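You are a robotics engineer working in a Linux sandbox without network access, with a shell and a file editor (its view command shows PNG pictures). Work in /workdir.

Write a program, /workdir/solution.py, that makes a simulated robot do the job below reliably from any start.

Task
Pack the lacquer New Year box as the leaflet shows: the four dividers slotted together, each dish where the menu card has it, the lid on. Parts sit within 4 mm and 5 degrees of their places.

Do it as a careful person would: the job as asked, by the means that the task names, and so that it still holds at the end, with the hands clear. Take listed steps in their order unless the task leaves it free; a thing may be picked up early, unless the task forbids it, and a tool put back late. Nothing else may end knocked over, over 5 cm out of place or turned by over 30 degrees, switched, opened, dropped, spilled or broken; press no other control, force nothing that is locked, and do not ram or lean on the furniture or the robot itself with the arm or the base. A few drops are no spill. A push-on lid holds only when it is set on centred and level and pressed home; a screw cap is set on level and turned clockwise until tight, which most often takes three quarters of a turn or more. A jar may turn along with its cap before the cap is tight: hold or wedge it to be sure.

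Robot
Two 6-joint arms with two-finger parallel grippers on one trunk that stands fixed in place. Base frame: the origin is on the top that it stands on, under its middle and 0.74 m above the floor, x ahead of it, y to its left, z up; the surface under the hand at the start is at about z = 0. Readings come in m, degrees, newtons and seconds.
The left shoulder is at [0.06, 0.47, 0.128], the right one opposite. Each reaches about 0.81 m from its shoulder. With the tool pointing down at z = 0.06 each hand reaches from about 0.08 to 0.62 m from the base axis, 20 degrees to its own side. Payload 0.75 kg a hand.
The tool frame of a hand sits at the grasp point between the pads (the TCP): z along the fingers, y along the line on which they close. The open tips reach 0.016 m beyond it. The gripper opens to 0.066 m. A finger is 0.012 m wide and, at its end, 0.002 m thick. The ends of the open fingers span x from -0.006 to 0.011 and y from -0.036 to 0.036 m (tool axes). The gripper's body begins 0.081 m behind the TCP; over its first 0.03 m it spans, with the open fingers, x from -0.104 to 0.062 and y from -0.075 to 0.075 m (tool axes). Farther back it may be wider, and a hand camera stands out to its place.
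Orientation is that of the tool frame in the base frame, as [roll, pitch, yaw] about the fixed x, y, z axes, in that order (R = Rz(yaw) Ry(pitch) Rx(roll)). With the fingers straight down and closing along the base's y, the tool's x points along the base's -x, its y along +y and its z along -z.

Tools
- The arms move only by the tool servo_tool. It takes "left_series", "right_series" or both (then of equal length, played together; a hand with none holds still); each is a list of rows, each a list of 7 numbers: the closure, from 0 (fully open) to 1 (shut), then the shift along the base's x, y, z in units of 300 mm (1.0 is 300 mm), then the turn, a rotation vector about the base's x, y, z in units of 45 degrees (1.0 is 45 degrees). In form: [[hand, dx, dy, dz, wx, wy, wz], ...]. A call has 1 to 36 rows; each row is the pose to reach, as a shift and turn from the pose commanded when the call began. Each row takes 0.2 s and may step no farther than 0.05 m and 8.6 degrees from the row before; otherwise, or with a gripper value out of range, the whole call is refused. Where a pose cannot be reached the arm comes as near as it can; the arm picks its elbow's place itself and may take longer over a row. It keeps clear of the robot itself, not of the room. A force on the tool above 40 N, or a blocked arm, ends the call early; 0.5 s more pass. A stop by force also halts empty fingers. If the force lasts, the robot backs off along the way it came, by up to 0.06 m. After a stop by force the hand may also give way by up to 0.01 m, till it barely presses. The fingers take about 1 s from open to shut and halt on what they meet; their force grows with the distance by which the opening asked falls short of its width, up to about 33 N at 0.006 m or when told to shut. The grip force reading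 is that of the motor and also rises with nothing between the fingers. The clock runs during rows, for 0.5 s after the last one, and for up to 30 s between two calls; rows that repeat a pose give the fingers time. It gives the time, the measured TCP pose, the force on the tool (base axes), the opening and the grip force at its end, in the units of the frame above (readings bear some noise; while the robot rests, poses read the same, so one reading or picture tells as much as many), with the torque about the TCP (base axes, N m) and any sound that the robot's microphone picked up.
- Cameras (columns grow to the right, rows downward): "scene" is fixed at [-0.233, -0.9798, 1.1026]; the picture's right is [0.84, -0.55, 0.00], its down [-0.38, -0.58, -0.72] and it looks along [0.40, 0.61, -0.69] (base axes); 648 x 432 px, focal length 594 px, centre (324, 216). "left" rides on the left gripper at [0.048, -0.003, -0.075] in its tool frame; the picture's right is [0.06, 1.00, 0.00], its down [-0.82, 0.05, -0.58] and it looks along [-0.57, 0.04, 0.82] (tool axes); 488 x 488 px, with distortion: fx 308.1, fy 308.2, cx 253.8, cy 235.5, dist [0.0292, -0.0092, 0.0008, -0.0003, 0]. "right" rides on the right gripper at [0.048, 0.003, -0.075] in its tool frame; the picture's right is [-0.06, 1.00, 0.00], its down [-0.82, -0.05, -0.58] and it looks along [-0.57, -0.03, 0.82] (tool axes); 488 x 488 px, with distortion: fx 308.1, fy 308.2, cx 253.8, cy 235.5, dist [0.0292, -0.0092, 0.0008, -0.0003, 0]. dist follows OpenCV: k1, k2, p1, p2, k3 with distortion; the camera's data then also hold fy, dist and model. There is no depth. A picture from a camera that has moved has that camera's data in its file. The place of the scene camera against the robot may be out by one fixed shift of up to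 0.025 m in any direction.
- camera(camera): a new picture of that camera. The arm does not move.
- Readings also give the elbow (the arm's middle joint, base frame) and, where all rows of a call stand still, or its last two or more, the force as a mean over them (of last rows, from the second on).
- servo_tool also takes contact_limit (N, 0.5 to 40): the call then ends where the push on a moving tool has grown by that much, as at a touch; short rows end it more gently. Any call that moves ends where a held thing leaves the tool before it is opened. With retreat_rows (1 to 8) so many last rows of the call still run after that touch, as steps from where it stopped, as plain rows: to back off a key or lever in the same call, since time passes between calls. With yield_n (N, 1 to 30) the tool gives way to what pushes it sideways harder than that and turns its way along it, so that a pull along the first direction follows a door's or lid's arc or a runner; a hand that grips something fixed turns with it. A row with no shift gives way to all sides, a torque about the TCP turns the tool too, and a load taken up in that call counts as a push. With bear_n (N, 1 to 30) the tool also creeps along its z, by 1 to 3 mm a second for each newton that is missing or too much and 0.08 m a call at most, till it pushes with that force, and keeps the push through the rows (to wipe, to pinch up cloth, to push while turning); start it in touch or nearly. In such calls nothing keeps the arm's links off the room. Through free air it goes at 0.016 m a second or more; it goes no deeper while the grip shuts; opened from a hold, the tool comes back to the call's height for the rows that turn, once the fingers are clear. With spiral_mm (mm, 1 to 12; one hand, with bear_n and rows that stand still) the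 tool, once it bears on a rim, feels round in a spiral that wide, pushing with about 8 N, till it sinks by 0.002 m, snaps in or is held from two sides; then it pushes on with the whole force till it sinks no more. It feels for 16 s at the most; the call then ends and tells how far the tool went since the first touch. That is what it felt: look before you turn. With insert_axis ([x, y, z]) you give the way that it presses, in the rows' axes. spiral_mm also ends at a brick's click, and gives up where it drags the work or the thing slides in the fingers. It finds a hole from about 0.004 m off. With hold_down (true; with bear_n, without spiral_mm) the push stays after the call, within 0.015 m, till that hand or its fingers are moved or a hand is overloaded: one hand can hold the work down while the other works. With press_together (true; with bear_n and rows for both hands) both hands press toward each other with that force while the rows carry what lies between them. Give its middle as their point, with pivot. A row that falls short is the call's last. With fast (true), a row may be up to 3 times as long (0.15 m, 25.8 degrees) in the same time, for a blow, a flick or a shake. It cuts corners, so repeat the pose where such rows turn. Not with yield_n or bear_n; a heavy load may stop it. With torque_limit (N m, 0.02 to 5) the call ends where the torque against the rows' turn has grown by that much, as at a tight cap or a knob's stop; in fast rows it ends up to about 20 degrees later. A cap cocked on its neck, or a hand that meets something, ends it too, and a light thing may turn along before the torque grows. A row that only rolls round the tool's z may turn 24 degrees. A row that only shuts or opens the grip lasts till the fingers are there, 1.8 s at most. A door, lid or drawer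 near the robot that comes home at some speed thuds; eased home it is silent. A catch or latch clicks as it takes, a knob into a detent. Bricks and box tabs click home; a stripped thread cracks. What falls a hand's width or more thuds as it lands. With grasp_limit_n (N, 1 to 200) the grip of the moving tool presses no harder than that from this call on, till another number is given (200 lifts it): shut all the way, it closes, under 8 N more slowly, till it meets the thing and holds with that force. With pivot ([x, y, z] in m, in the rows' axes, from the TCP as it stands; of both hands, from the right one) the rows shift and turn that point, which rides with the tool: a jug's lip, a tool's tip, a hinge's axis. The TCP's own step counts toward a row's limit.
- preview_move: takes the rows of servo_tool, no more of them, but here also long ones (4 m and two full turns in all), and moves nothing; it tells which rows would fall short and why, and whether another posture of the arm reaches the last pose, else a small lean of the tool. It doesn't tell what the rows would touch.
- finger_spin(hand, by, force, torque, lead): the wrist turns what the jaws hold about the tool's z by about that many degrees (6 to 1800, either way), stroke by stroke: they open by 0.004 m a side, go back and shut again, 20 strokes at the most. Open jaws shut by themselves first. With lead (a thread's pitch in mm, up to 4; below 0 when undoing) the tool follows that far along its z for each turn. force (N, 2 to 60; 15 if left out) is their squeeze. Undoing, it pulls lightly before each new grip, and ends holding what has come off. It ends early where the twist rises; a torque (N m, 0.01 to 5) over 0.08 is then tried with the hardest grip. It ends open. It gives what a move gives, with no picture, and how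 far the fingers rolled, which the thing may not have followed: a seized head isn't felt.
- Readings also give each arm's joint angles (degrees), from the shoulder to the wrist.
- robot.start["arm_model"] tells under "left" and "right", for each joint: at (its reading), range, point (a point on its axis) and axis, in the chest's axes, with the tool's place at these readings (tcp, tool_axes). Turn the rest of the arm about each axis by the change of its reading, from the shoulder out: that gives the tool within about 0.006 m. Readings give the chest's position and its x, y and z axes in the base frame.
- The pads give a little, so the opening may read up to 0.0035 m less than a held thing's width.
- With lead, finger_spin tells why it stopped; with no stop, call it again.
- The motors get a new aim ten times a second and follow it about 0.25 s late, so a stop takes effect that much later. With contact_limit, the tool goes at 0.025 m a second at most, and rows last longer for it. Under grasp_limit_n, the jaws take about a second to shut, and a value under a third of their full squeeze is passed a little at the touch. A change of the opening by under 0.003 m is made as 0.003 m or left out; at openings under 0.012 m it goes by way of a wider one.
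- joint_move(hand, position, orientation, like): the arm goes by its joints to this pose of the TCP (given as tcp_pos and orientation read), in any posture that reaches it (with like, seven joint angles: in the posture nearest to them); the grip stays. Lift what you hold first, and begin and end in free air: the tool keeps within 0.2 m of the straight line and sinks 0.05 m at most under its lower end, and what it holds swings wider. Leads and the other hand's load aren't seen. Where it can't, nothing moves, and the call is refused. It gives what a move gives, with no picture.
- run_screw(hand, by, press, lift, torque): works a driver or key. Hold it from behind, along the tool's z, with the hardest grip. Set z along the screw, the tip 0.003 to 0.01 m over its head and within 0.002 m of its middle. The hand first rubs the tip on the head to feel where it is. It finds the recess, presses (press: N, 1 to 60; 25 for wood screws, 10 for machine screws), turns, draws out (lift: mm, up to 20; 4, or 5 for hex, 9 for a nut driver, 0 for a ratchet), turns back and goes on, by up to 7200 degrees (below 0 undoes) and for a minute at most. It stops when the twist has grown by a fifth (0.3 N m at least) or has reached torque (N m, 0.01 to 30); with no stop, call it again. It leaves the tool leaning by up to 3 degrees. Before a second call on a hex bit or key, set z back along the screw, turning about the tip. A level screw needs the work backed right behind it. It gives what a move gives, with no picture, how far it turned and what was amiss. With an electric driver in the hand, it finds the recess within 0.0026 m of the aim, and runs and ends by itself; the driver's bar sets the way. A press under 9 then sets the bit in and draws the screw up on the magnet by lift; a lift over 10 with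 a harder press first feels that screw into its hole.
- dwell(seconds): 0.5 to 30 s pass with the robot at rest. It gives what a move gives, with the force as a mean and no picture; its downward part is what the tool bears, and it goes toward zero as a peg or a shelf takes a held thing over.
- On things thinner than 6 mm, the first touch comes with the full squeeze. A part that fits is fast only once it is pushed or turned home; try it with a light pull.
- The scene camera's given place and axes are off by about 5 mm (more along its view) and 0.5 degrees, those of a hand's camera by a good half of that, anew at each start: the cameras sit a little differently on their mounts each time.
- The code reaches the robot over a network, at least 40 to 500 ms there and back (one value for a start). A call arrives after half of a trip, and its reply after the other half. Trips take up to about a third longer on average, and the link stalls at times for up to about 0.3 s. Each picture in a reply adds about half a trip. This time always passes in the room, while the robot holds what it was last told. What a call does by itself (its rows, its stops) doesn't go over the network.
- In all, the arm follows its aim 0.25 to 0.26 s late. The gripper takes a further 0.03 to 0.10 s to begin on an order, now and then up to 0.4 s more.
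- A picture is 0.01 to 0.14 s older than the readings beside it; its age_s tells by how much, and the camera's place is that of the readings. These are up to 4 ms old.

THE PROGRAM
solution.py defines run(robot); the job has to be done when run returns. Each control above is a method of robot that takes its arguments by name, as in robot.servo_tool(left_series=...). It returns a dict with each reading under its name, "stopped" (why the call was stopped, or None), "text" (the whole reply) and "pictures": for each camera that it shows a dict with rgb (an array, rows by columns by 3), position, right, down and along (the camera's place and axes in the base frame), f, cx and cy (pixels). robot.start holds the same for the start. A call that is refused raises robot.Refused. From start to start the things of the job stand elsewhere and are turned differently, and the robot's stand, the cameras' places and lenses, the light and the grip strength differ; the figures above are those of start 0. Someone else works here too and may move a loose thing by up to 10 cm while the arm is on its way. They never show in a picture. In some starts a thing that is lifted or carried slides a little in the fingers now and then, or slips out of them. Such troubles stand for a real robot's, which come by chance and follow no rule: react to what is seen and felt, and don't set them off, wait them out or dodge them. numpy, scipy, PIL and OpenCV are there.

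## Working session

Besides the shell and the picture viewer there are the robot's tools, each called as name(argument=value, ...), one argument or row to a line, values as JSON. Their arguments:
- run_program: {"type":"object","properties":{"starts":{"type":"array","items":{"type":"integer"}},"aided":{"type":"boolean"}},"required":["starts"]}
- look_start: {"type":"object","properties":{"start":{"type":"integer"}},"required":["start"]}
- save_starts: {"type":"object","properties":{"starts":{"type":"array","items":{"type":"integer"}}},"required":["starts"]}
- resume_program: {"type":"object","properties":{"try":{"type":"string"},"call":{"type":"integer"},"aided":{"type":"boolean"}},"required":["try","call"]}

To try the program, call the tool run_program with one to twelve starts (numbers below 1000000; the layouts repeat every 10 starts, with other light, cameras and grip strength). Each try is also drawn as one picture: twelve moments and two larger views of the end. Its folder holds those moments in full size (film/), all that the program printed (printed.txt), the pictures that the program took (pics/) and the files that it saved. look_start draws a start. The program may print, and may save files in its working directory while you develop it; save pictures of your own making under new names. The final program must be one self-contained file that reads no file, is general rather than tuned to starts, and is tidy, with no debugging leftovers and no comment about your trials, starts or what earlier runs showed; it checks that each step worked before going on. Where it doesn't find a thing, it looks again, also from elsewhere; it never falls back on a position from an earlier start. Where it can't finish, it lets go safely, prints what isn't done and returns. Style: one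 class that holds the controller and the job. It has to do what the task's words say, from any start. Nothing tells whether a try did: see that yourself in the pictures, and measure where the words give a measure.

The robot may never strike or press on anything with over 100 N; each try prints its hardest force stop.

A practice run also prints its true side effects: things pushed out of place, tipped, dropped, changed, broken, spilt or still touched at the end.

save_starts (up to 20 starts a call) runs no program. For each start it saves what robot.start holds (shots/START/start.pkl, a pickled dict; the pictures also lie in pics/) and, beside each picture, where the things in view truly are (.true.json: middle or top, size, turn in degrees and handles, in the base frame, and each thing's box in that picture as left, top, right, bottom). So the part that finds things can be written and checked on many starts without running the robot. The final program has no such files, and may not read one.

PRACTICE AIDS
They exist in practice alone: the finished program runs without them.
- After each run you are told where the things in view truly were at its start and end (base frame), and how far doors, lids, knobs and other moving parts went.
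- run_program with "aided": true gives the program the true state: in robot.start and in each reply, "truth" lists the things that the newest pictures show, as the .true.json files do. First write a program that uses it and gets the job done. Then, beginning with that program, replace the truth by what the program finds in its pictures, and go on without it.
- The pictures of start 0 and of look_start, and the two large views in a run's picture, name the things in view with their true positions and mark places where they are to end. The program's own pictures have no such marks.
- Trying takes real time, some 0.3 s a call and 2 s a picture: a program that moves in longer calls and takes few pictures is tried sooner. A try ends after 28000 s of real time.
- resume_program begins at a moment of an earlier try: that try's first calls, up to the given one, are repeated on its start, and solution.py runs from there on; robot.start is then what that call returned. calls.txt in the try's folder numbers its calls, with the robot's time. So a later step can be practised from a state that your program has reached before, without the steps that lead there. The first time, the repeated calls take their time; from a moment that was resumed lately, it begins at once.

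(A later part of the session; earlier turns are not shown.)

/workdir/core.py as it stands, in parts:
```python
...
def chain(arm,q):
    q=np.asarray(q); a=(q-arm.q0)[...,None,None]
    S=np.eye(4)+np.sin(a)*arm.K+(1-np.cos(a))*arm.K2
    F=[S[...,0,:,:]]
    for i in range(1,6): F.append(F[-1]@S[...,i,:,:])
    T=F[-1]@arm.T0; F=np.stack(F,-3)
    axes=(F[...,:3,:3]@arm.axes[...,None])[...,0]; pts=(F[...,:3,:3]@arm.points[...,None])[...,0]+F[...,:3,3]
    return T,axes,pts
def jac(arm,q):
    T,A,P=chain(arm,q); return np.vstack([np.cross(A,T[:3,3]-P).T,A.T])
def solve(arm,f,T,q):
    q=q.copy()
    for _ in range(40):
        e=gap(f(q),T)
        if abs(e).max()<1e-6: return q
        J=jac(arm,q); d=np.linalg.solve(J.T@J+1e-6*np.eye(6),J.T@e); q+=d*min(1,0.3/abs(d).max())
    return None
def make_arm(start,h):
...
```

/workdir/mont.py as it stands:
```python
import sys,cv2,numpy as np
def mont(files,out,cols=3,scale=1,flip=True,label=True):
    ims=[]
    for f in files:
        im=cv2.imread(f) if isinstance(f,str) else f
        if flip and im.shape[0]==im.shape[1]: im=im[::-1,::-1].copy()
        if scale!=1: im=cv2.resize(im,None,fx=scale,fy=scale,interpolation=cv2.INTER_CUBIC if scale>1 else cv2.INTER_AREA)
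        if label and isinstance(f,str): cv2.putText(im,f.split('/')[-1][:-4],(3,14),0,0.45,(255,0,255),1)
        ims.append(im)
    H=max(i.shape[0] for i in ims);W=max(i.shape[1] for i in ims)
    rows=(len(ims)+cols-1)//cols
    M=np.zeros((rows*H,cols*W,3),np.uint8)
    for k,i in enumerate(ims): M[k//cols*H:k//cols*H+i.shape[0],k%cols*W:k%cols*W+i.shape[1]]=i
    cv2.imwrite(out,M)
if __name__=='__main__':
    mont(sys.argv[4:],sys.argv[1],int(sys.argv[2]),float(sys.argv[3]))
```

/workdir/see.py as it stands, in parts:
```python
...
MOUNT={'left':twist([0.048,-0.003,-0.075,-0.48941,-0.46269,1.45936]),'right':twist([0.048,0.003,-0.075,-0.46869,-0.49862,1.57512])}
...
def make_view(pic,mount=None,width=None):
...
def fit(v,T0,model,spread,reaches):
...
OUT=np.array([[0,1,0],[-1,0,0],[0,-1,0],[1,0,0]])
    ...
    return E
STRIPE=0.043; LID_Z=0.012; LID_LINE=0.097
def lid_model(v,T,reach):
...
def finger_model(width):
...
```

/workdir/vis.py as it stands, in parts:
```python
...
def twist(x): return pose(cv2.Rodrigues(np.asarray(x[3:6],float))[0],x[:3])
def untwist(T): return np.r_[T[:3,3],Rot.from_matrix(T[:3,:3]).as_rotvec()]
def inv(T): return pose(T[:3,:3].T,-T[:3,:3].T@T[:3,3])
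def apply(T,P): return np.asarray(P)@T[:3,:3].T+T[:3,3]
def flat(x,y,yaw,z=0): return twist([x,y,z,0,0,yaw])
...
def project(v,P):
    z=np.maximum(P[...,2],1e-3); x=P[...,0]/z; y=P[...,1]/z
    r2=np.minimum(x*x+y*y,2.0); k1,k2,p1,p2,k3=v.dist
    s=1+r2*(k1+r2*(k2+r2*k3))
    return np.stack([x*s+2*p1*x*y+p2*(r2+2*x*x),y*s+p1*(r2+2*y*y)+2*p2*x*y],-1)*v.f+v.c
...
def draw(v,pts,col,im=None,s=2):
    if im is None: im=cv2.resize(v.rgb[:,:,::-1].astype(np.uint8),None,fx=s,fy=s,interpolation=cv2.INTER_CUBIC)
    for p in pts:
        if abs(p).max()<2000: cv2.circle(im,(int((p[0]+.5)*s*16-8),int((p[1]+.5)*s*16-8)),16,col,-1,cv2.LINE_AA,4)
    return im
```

View /workdir/v/a.png

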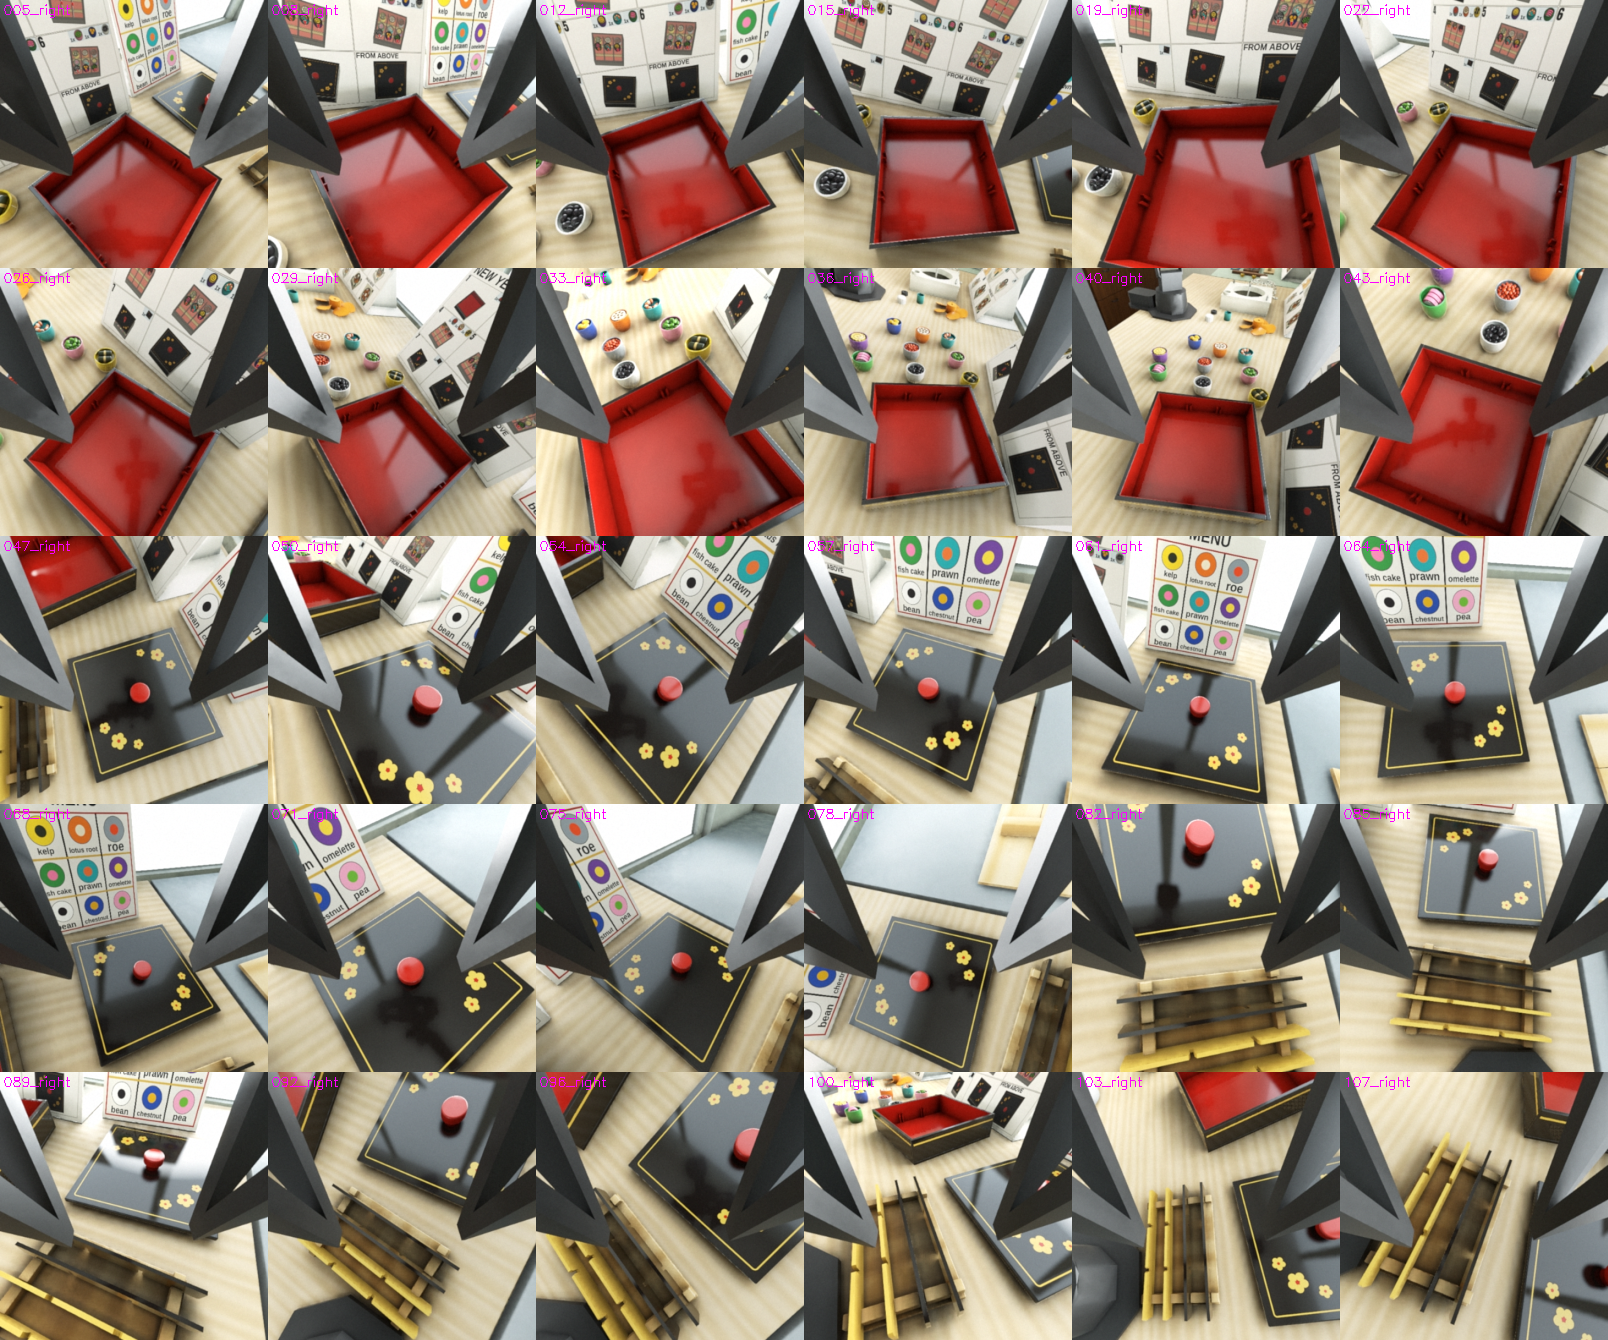

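View /workdir/v/b.png

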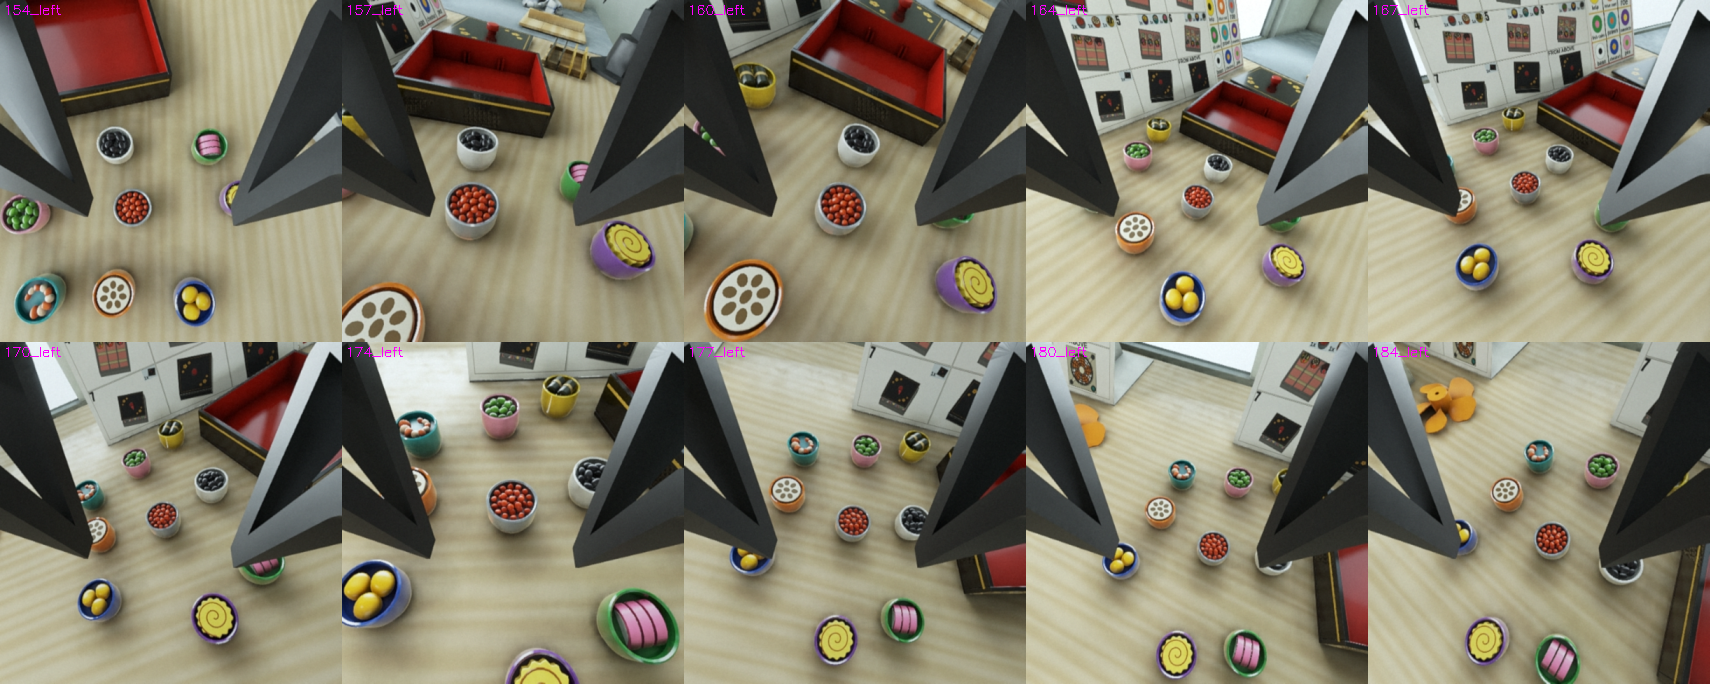

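```bash
cd /workdir; sed -i 's/LID_Z=0.012; LID_LINE=0.097/LID_Z=0.0145; LID_LINE=0.0955/' see.py; cat > an9.py <<'E'
import pickle,sys
from core import *
from see import *
from mont import mont
np.set_printoptions(precision=2,suppress=True,linewidth=220)
D=sys.argv[1]
L=pickle.load(open(D+'/log.pkl','rb')); st=L[0][1]; a=make_arm(st,'right')
TR={t['name']:t for t in st['truth']}
def tp(t): return flat(t['centre'][0],t['centre'][1],np.radians(t['yaw']+90))
Pc=[e for e in L if e[0]=='pic' and e[1]=='right'][:22]
xs=[]
for e in Pc[::3]:
    v=make_view(e[2]['pictures']['right'])
    m=fit(v,inv(MOUNT['right']),finger_model(e[3]['right_width']),[.004,.003,.005,.005,.005,.005],(16,10,6,3,2,2))
    xs.append(untwist(inv(m.T)@inv(MOUNT['right']))*np.r_[[1e3]*3,[57.3]*3])
print('mount',np.median(xs,0),np.std(xs,0)); mx=np.median(xs,0)/np.r_[[1e3]*3,[57.3]*3]
def cam(x,q):
    T,A,P=chain(a,q); com=(P[...,4,:]+T[...,:3,3])/2
    lever=(np.cross(com[...,None,:]-P,[0,0,-1.])*A).sum(-1)/.3
    return twist(x[18:24])@chain(a,q+x[:6]+x[12:18]*lever)[0]@twist(x[6:12])@MOUNT['right']
x=np.zeros(24); x[6:12]=mx
obj={'box':tp(TR['lacquer box']),'lid':tp(TR['lacquer lid'])}
for rnd in range(3):
    R=[];ims=[]
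    for i,e in enumerate(Pc):
        v=make_view(e[2]['pictures']['right'],twist(mx)@MOUNT['right'],e[3]['right_width'])
        k,mod=('box',box_model) if i<12 else ('lid',lid_model)
        if rnd==0 and k!='box': continue
        T=inv(cam(x,e[4]))@obj[k]
        if rnd==0: m=fit(v,T,mod,[.02]*3+[.08]*3,(40,25,14,8,4,3,2))
        else:
            M=[fit(v,T@flat(dx,dy,0),mod,[.01]*3+[.03]*3,(14,8,5,3,2,2)) for dx in (-.01,0,.01) for dy in (-.01,0,.01)] if k=='lid' else [fit(v,T,mod,[.01]*3+[.03]*3,(14,8,5,3,2,2))]
            m=max((m for m in M if m),key=lambda m:m.n)
        if rnd==2: print(i,m.n,'%.2f %.2f'%(m.share,m.mad),untwist(inv(T)@m.T)*np.r_[[1e3]*3,[57.3]*3])
        if m and m.n>60 and m.share>.5: R.append((k,e[4],m,v))
        if m and rnd==2 and i in (3,13,17,19,20,21): ims.append(draw(v,m.F,(0,255,0),s=1))
    def res(y,lock,split=False):
        O={k:obj[k]@flat(*y[24+3*j:27+3*j]) for j,k in enumerate(obj)}; out=[]
        C=cam(y,np.array([r[1] for r in R]))
        for (k,q,m,v),c in zip(R,C):
            P,N,F,w,tag=m.obs; P=P.copy(); o=OUT[np.argmax(P@OUT.T,1)]
            P+=o*y[30:35][tag][:,None]; P[:,2]+=y[35:40][tag]
            r=((project(v,apply(inv(c)@O[k],P))-F)*N).sum(1); out.append((r,w,tag) if split else r*w)
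        if split: return out
        sp=np.r_[np.radians([1.5,1.5,1.5,4,3,3]),[.001]*3,[.005]*3,np.radians([.001,.5,.5,.5,.5,.001])*lock[0],np.r_[[.005]*3,[.01]*3]*lock[1],[.02]*6,1e-5,.001,1e-5,.003,1e-5,1e-5,1e-5,.003,.003,.003]
        y0=np.zeros(40); y0[6:12]=mx
        return np.r_[np.concatenate(out),(y-y0)/sp]
    for lock in ((1,1),) if rnd<2 else ((1e-3,1e-3),(1,1e-3),(1e-3,1),(1,1)):
        r=least_squares(res,np.r_[x,np.zeros(16)],args=(lock,),x_scale=.01,max_nfev=22); y=r.x
        S=res(y,lock,True); rr=np.concatenate([s[0] for s in S]); tg=np.concatenate([s[2] for s in S])
        print(rnd,lock,len(R),'cost %.0f'%r.cost,'mad',np.array([np.median(abs(rr[tg==t])) for t in range(5) if (tg==t).any()]),'dq',np.degrees(y[:6]),'mount',y[6:9]*1e3,np.degrees(y[9:12]),'sag',np.degrees(y[13:17]),'base',y[18:21]*1e3,np.degrees(y[21:24]),'\n      obj',y[24:30]*([1e3,1e3,57.3]*2),'out',y[30:35]*1e3,'z',y[35:40]*1e3)
    x=y[:24]; obj={k:obj[k]@flat(*y[24+3*j:27+3*j]) for j,k in enumerate(obj)}
print({k:untwist(o) for k,o in obj.items()},TR['lacquer box'],TR['lacquer lid'])
pickle.dump((x,obj),open(D+'/cal.pkl','wb'))
pickle.dump([(k,q,m.obs,m.T,m.at,m.R,m.r) for k,q,m,v in R],open(D+'/obs.pkl','wb'))
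mont(ims[:6],'v/a.png',3)
E
time python3 an9.py runs/006_start2
```

```text
mount [-0.32  2.01  4.09  0.08  0.21  0.05] [0.61 0.63 1.85 0.09 0.08 0.23]
0 (1, 1) 12 cost 135 mad [0.32 0.41] dq [ 0.2  -0.96 -0.71 -0.59 -1.28 -6.02] mount [-1.2   2.34  6.1 ] [ 0.11 -0.04 -0.01] sag [ 0.08  0.53 -0.14 -0.45] base [-0.4  -0.06 -4.09] [-0.61  0.61 -0.01] 
      obj [ 6.48 -0.39 -0.03  0.    0.    0.  ] out [-0.    0.19  0.    0.    0.  ] z [ 0. -0.  0.  0.  0.]
1 (1, 1) 22 cost 216 mad [0.32 0.47 0.13 0.66] dq [ 0.13  0.1  -0.61 -0.74 -1.21 -6.16] mount [-1.36  2.15  5.98] [ 0.08  0.04 -0.01] sag [-0.12  0.15 -0.22 -0.02] base [-0.42  0.16 -0.15] [-0.11  0.31 -0.02] 
      obj [ 0.41 -1.47  0.01  6.04 -1.35 -0.01] out [-0.    0.21  0.   -0.06 -0.  ] z [ 0.   -0.   -0.   -0.99 -1.98]
0 130 0.73 0.17 [-0.24  0.04 -0.87 -0.23 -0.45  0.14]
1 105 0.70 0.18 [ 0.16  0.97  1.08  0.19 -0.07 -0.1 ]
2 125 0.64 0.19 [ 0.51 -0.21 -0.29 -0.85 -0.28 -0.11]
3 135 0.64 0.19 [ 0.51 -0.77 -1.39 -1.07 -0.35 -0.04]
4 74 0.57 0.19 [ 0.01 -0.09  0.8  -0.64 -0.02 -0.05]
5 106 0.66 0.23 [-0.13  0.05  0.64 -0.53 -0.09 -0.21]
6 132 0.74 0.21 [-0.11  0.3  -1.31  1.08 -0.28 -0.28]
7 117 0.66 0.23 [ 0.37 -0.38  0.48 -0.15 -0.07  0.1 ]
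8 96 0.71 0.17 [-0.11  0.13  0.22 -0.03 -0.01  0.02]
9 106 0.58 0.23 [-1.   -1.08  0.88 -0.    0.64  0.55]
10 115 0.59 0.20 [-0.63 -0.18 -1.1   0.72  0.06 -0.07]
11 104 0.63 0.15 [ 0.22  0.02  0.23 -0.13 -0.03  0.02]
12 150 0.70 0.09 [ 0.18  0.18 -1.36  0.17 -0.   -0.02]
13 89 0.67 0.10 [ 0.15 -0.03 -1.04  0.04 -0.04  0.04]
14 124 0.67 0.08 [-0.02  0.14 -1.46  0.11 -0.07  0.08]
15 126 0.65 0.10 [-0.03  0.07 -1.37  0.03 -0.21 -0.01]
16 144 0.75 0.10 [ 0.19 -0.09 -1.49 -0.04 -0.01 -0.  ]
17 132 0.64 0.11 [ 0.21 -0.16 -1.41  0.11 -0.1   0.07]
18 134 0.78 0.05 [-0.08 -0.3  -1.2   0.07  0.07 -0.02]
19 105 0.62 0.09 [-0.14  0.03 -1.14 -0.13 -0.   -0.03]
20 120 0.69 0.07 [ 0.09  0.03 -1.29  0.03  0.11  0.02]
21 163 0.77 0.09 [ 0.2  -0.07 -1.36 -0.02 -0.06  0.04]
2 (0.001, 0.001) 22 cost 234 mad [0.32 0.45 0.14 0.67] dq [ 0.11  0.18 -0.42 -0.74 -1.19 -6.13] mount [-1.35  2.15  5.65] [ 0.06  0.07 -0.01] sag [-0.  0.  0.  0.] base [ 0.  0. -0.] [0. 0. 0.] 
      obj [-0.32 -0.69 -0.02 -0.39 -0.1  -0.04] out [-0.    0.22 -0.   -0.12 -0.  ] z [ 0.   -0.   -0.   -0.46 -1.51]
2 (1, 0.001) 22 cost 229 mad [0.33 0.45 0.13 0.68] dq [ 0.11  0.49 -0.74 -0.73 -1.18 -6.13] mount [-1.38  2.18  5.7 ] [ 0.07  0.06 -0.01] sag [-0.14  0.18 -0.17 -0.09] base [-0.  0.  0.] [0. 0. 0.] 
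      obj [ 0.18 -0.29 -0.03  0.33 -0.01 -0.03] out [-0.    0.22 -0.   -0.05 -0.  ] z [ 0.   -0.   -0.   -0.81 -1.72]
2 (0.001, 1) 22 cost 225 mad [0.31 0.47 0.14 0.65] dq [ 0.08 -0.21 -0.34 -0.74 -1.2  -6.15] mount [-1.29  2.18  5.91] [ 0.09  0.04 -0.01] sag [-0.  0. -0.  0.] base [-0.02  0.05 -0.39] [-0.11  0.35  0.01] 
      obj [ 0.22 -0.66 -0.01 -0.   -0.23 -0.02] out [-0.    0.2  -0.   -0.11 -0.  ] z [ 0.   -0.   -0.   -0.86 -1.97]
2 (1, 1) 22 cost 221 mad [0.31 0.48 0.13 0.66] dq [ 0.07  0.11 -0.68 -0.74 -1.2  -6.18] mount [-1.31  2.17  5.95] [ 0.09  0.03 -0.01] sag [-0.11  0.2  -0.23 -0.02] base [-0.08  0.03  0.02] [-0.1   0.33  0.  ] 
      obj [ 0.68 -0.4  -0.01  0.6  -0.3  -0.01] out [-0.    0.2   0.   -0.06 -0.  ] z [ 0.   -0.    0.   -1.   -1.99]
{'box': array([ 0.39, -0.13,  0.  ,  0.  ,  0.  ,  0.21]), 'lid': array([ 0.45, -0.44,  0.  ,  0.  ,  0.  ,  0.02])} {'name': 'lacquer box', 'centre': [0.387, -0.134, 0.026], 'size': [0.212, 0.212, 0.052], 'yaw': -78.0, 'tilt': 0, 'foot_top_z': [0.0, 0.052]} {'name': 'lacquer lid', 'centre': [0.445, -0.441, 0.018], 'size': [0.212, 0.212, 0.036], 'yaw': -89.0, 'tilt': 0, 'foot_top_z': [0.0, 0.036]}
real	0m6.347s
user	0m7.841s
sys	0m0.242s
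```

View /workdir/v/a.png

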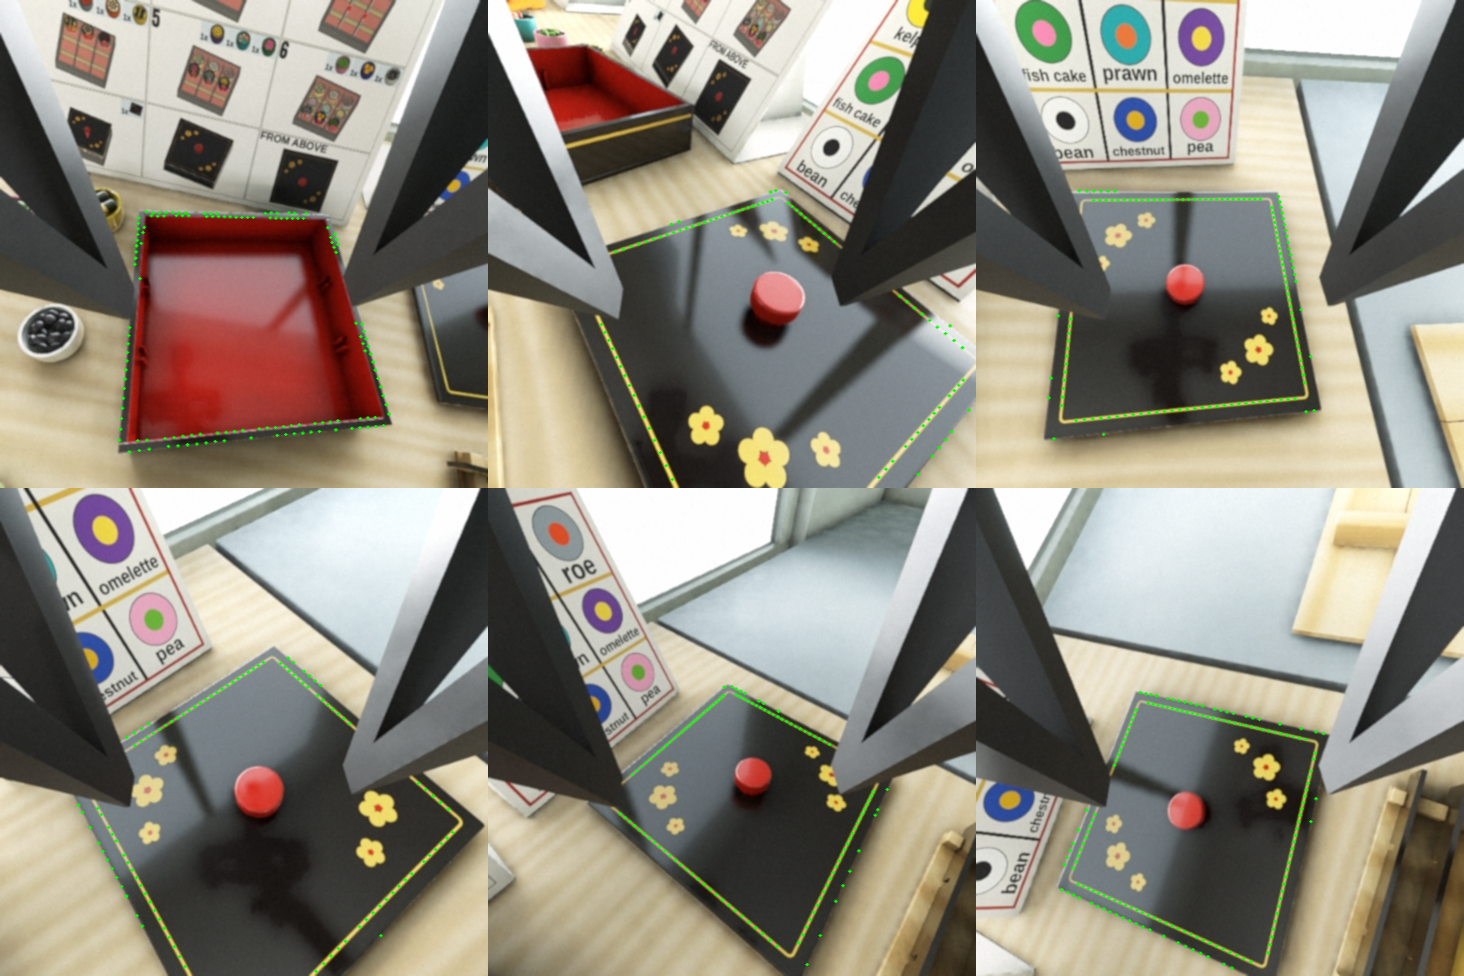

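```bash
cd /workdir; cat > an10.py <<'E'
import pickle,sys
from core import *
np.set_printoptions(precision=2,suppress=True,linewidth=220)
for D,h in (('runs/006_start2','right'),('runs/006_start2','left'),('runs/005_start2','right')):
    try: L=pickle.load(open(D+'/log.pkl','rb'))
    except Exception as e: print(e); continue
    a=make_arm(L[0][1],h); A=[];b=[];jj=[];big=[]
    pc=None
    for e in L:
        if e[0]!='move' or e[1]!=h: continue
        _,_,q0,cmd,q,o=e
        T,ax,P=chain(a,q); com=(P[4]+T[:3,3])/2
        lever=(np.cross(com-P,[0,0,-1.])*ax).sum(-1)/.3
        B=np.eye(6); B[3:,3:]=T[:3,:3]; G=np.linalg.solve(jac(a,q),B)
        for j in range(6):
            d=q[j]-q0[j]
            if abs(d)>np.radians(.15):
                r=np.zeros(24); r[:6]=-G[j]; r[6+j]=1; r[12+j]=np.sign(d); r[18+j]=lever[j]; A.append(r); b.append(cmd[j]-q[j]); jj.append(j); big.append(abs(q-q0).max()>.1)
    A=np.array(A);b=np.array(b);jj=np.array(jj);big=np.array(big)
    for name,pr in (('all',np.r_[[.01]*24]),('nobias',np.r_[[.01]*6,[1e-6]*6,[.01]*12]),('only',np.r_[[.01]*6,[1e-6]*6,[.01]*6,[1e-6]*6])):
        w=np.ones(len(b))
        for _ in range(10):
            x=np.linalg.lstsq(np.vstack([A*w[:,None]/.002,np.diag(1/pr)]),np.r_[b*w/.002,np.zeros(24)],rcond=None)[0]; r=A@x-b; w=1/np.sqrt(1+(r/.003)**2)
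        print(D,h,name,len(b),'off',x[:3]*1e3,np.degrees(x[3:6]),'bias',np.degrees(x[6:12]),'half',np.degrees(x[12:18]),'lever',np.degrees(x[18:]))
        print('    mad big',np.degrees([np.median(abs(r[(jj==j)&big]))*1.48 for j in range(6)]),'small',np.degrees([np.median(abs(r[(jj==j)&~big]))*1.48 for j in range(6)]))
    print(L[0][1][h+'_tcp_pos'],L[0][1][h+'_orientation'])
E
python3 an10.py 2>&1 | grep -v Warn
```

```text
runs/006_start2 right all 463 off [ 0.4  -0.57  8.87] [-0.97 -0.74  0.04] bias [-0.08  0.39 -0.26  0.01  0.   -0.04] half [0.12 0.94 0.45 0.12 0.19 0.14] lever [-0.   -1.   -0.24 -1.5  -0.7  -0.  ]
    mad big [0.13 0.36 0.24 0.15 0.17 0.25] small [0.09 0.25 0.19 0.14 0.2  0.14]
runs/006_start2 right nobias 463 off [-0.04 -0.32  8.9 ] [-0.96 -0.75  0.02] bias [-0.  0. -0.  0.  0. -0.] half [0.13 0.99 0.45 0.11 0.2  0.14] lever [ 0.   -0.79 -0.45 -1.47 -0.52 -0.  ]
    mad big [0.14 0.34 0.23 0.16 0.19 0.26] small [0.12 0.2  0.18 0.15 0.24 0.15]
runs/006_start2 right only 463 off [-0.65 -0.37  8.39] [-0.95 -0.72 -0.03] bias [ 0. -0. -0. -0. -0.  0.] half [0.13 0.04 0.29 0.14 0.21 0.15] lever [ 0. -0. -0. -0.  0. -0.]
    mad big [0.14 0.77 0.4  0.19 0.18 0.29] small [0.13 0.52 0.29 0.17 0.36 0.13]
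[0.329, -0.1304, 0.2197] [-179.4, -0.5, -179.9]
runs/006_start2 left all 111 off [1.02 1.16 9.31] [ 1.07 -0.72 -0.05] bias [-0.21  0.19 -0.18  0.04  0.14 -0.05] half [0.12 1.02 0.47 0.1  0.21 0.18] lever [ 0.   -0.92 -0.25 -0.55 -0.25 -0.  ]
    mad big [0.16 0.16 0.25 0.16 0.06 0.25] small [0.12 0.13 0.1  0.09 0.09 0.23]
runs/006_start2 left nobias 111 off [-0.11  0.7   8.67] [ 1.07 -0.72  0.1 ] bias [-0.  0. -0.  0.  0.  0.] half [0.14 1.01 0.48 0.14 0.21 0.21] lever [-0.   -0.81 -0.24 -0.55 -0.3  -0.  ]
    mad big [0.15 0.16 0.19 0.21 0.09 0.22] small [0.09 0.1  0.13 0.08 0.11 0.26]
runs/006_start2 left only 111 off [-0.2   0.82  7.97] [ 1.06 -0.7   0.1 ] bias [-0. -0. -0.  0. -0.  0.] half [0.14 0.   0.53 0.15 0.12 0.21] lever [ 0. -0. -0. -0.  0. -0.]
    mad big [0.14 0.57 0.22 0.25 0.14 0.16] small [0.09 0.66 0.2  0.13 0.19 0.29]
[0.3397, 0.0997, 0.2193] [179.4, -0.5, 180.0]
Traceback (most recent call last):
  File "/workdir/an10.py", line 11, in <module>
    _,_,q0,cmd,q,o=e
    ^^^^^^^^^^^^^^
ValueError: not enough values to unpack (expected 6, got 5)
```

```bash
cd /workdir; cat > an11.py <<'E'
import pickle,sys
from core import *
np.set_printoptions(precision=2,suppress=True,linewidth=220)
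for D,h in (('runs/006_start2','right'),('runs/006_start2','left')):
    L=pickle.load(open(D+'/log.pkl','rb'))
    a=make_arm(L[0][1],h); X=[];Y=[];LV=[]
    off=np.r_[0,0,.0089,np.radians([-.97 if h=='right' else 1.07,-.73,0])]
    for e in L:
        if e[0]!='move' or e[1]!=h: continue
        _,_,q0,cmd,q,o=e
        T,ax,P=chain(a,q); com=(P[4]+T[:3,3])/2
        lever=(np.cross(com-P,[0,0,-1.])*ax).sum(-1)/.3
        B=np.eye(6); B[3:,3:]=T[:3,:3]; J=jac(a,q); G=np.linalg.solve(J,B)
        X.append(cmd+G@off-q); Y.append(J.T@np.r_[o.get(h+'_mean force',o[h+'_force']),o[h+'_ft_torque']]); LV.append(lever)
    X,Y,LV=map(np.array,(X,Y,LV))
    for j in range(6):
        A=np.c_[X[:,j],LV[:,j],np.ones(len(X))]; x=np.linalg.lstsq(A,Y[:,j],rcond=None)[0]
        print(h,j,x,'res',np.std(A@x-Y[:,j]).round(3),'sd',Y[:,j].std().round(3))
print(o['text'])
E
python3 an11.py
```

```text
right 0 [-2.02  0.    0.  ] res 0.222 sd 0.222
right 1 [ 0.58  0.3  -0.3 ] res 0.482 sd 0.497
right 2 [-94.64  -1.13   0.31] res 0.744 sd 1.152
right 3 [-1.18 -0.18  0.01] res 0.1 sd 0.1
right 4 [51.41  0.38 -0.01] res 0.702 sd 0.763
right 5 [ -0.54 246.87  -0.  ] res 0.022 sd 0.023
left 0 [-25.91   0.    -0.01] res 0.181 sd 0.2
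left 1 [-1.44  0.13  0.06] res 0.356 sd 0.358
left 2 [-106.47    0.8    -1.55] res 0.591 sd 1.155
left 3 [ 3.    0.18 -0.04] res 0.111 sd 0.111
left 4 [143.19   3.31  -0.23] res 0.488 sd 0.735
left 5 [  -0.98 -124.36    0.01] res 0.015 sd 0.016
time: 196.3
left_tcp_pos: [0.2746, 0.0859, 0.2121]
left_orientation: [175.0, -9.4, -149.5]
left_force: [-3.3, 4.6, -2.1]
left_ft_torque: [-0.07, -0.08, 0.06]
left_width: 0.066
left_gripper_force: 0.1
left_joint angles: [56.7, 19.9, 0.0, 66.5, 9.3, 99.0, 87.8]
left_elbow: [0.147, 0.338, 0.39]
right_tcp_pos: [0.2332, -0.4304, 0.1522]
right_orientation: [-179.4, -0.1, -100.0]
right_force: [0.7, 0.0, -0.5]
right_ft_torque: [0.02, -0.02, -0.01]
right_width: 0.066
right_gripper_force: 0.0
right_joint angles: [13.3, -34.0, 0.0, 135.2, -0.4, 78.3, -66.6]
right_elbow: [-0.0549, -0.4969, 0.41]
left joints allow a turn about the tool's z of: [260.0, -80.0]
chest position: [0.0, 0.0, 0.1279]
chest axes: [[1.0, 0.0, 0.0], [0.0, 1.0, 0.0], [0.0, 0.0, 1.0]]
```

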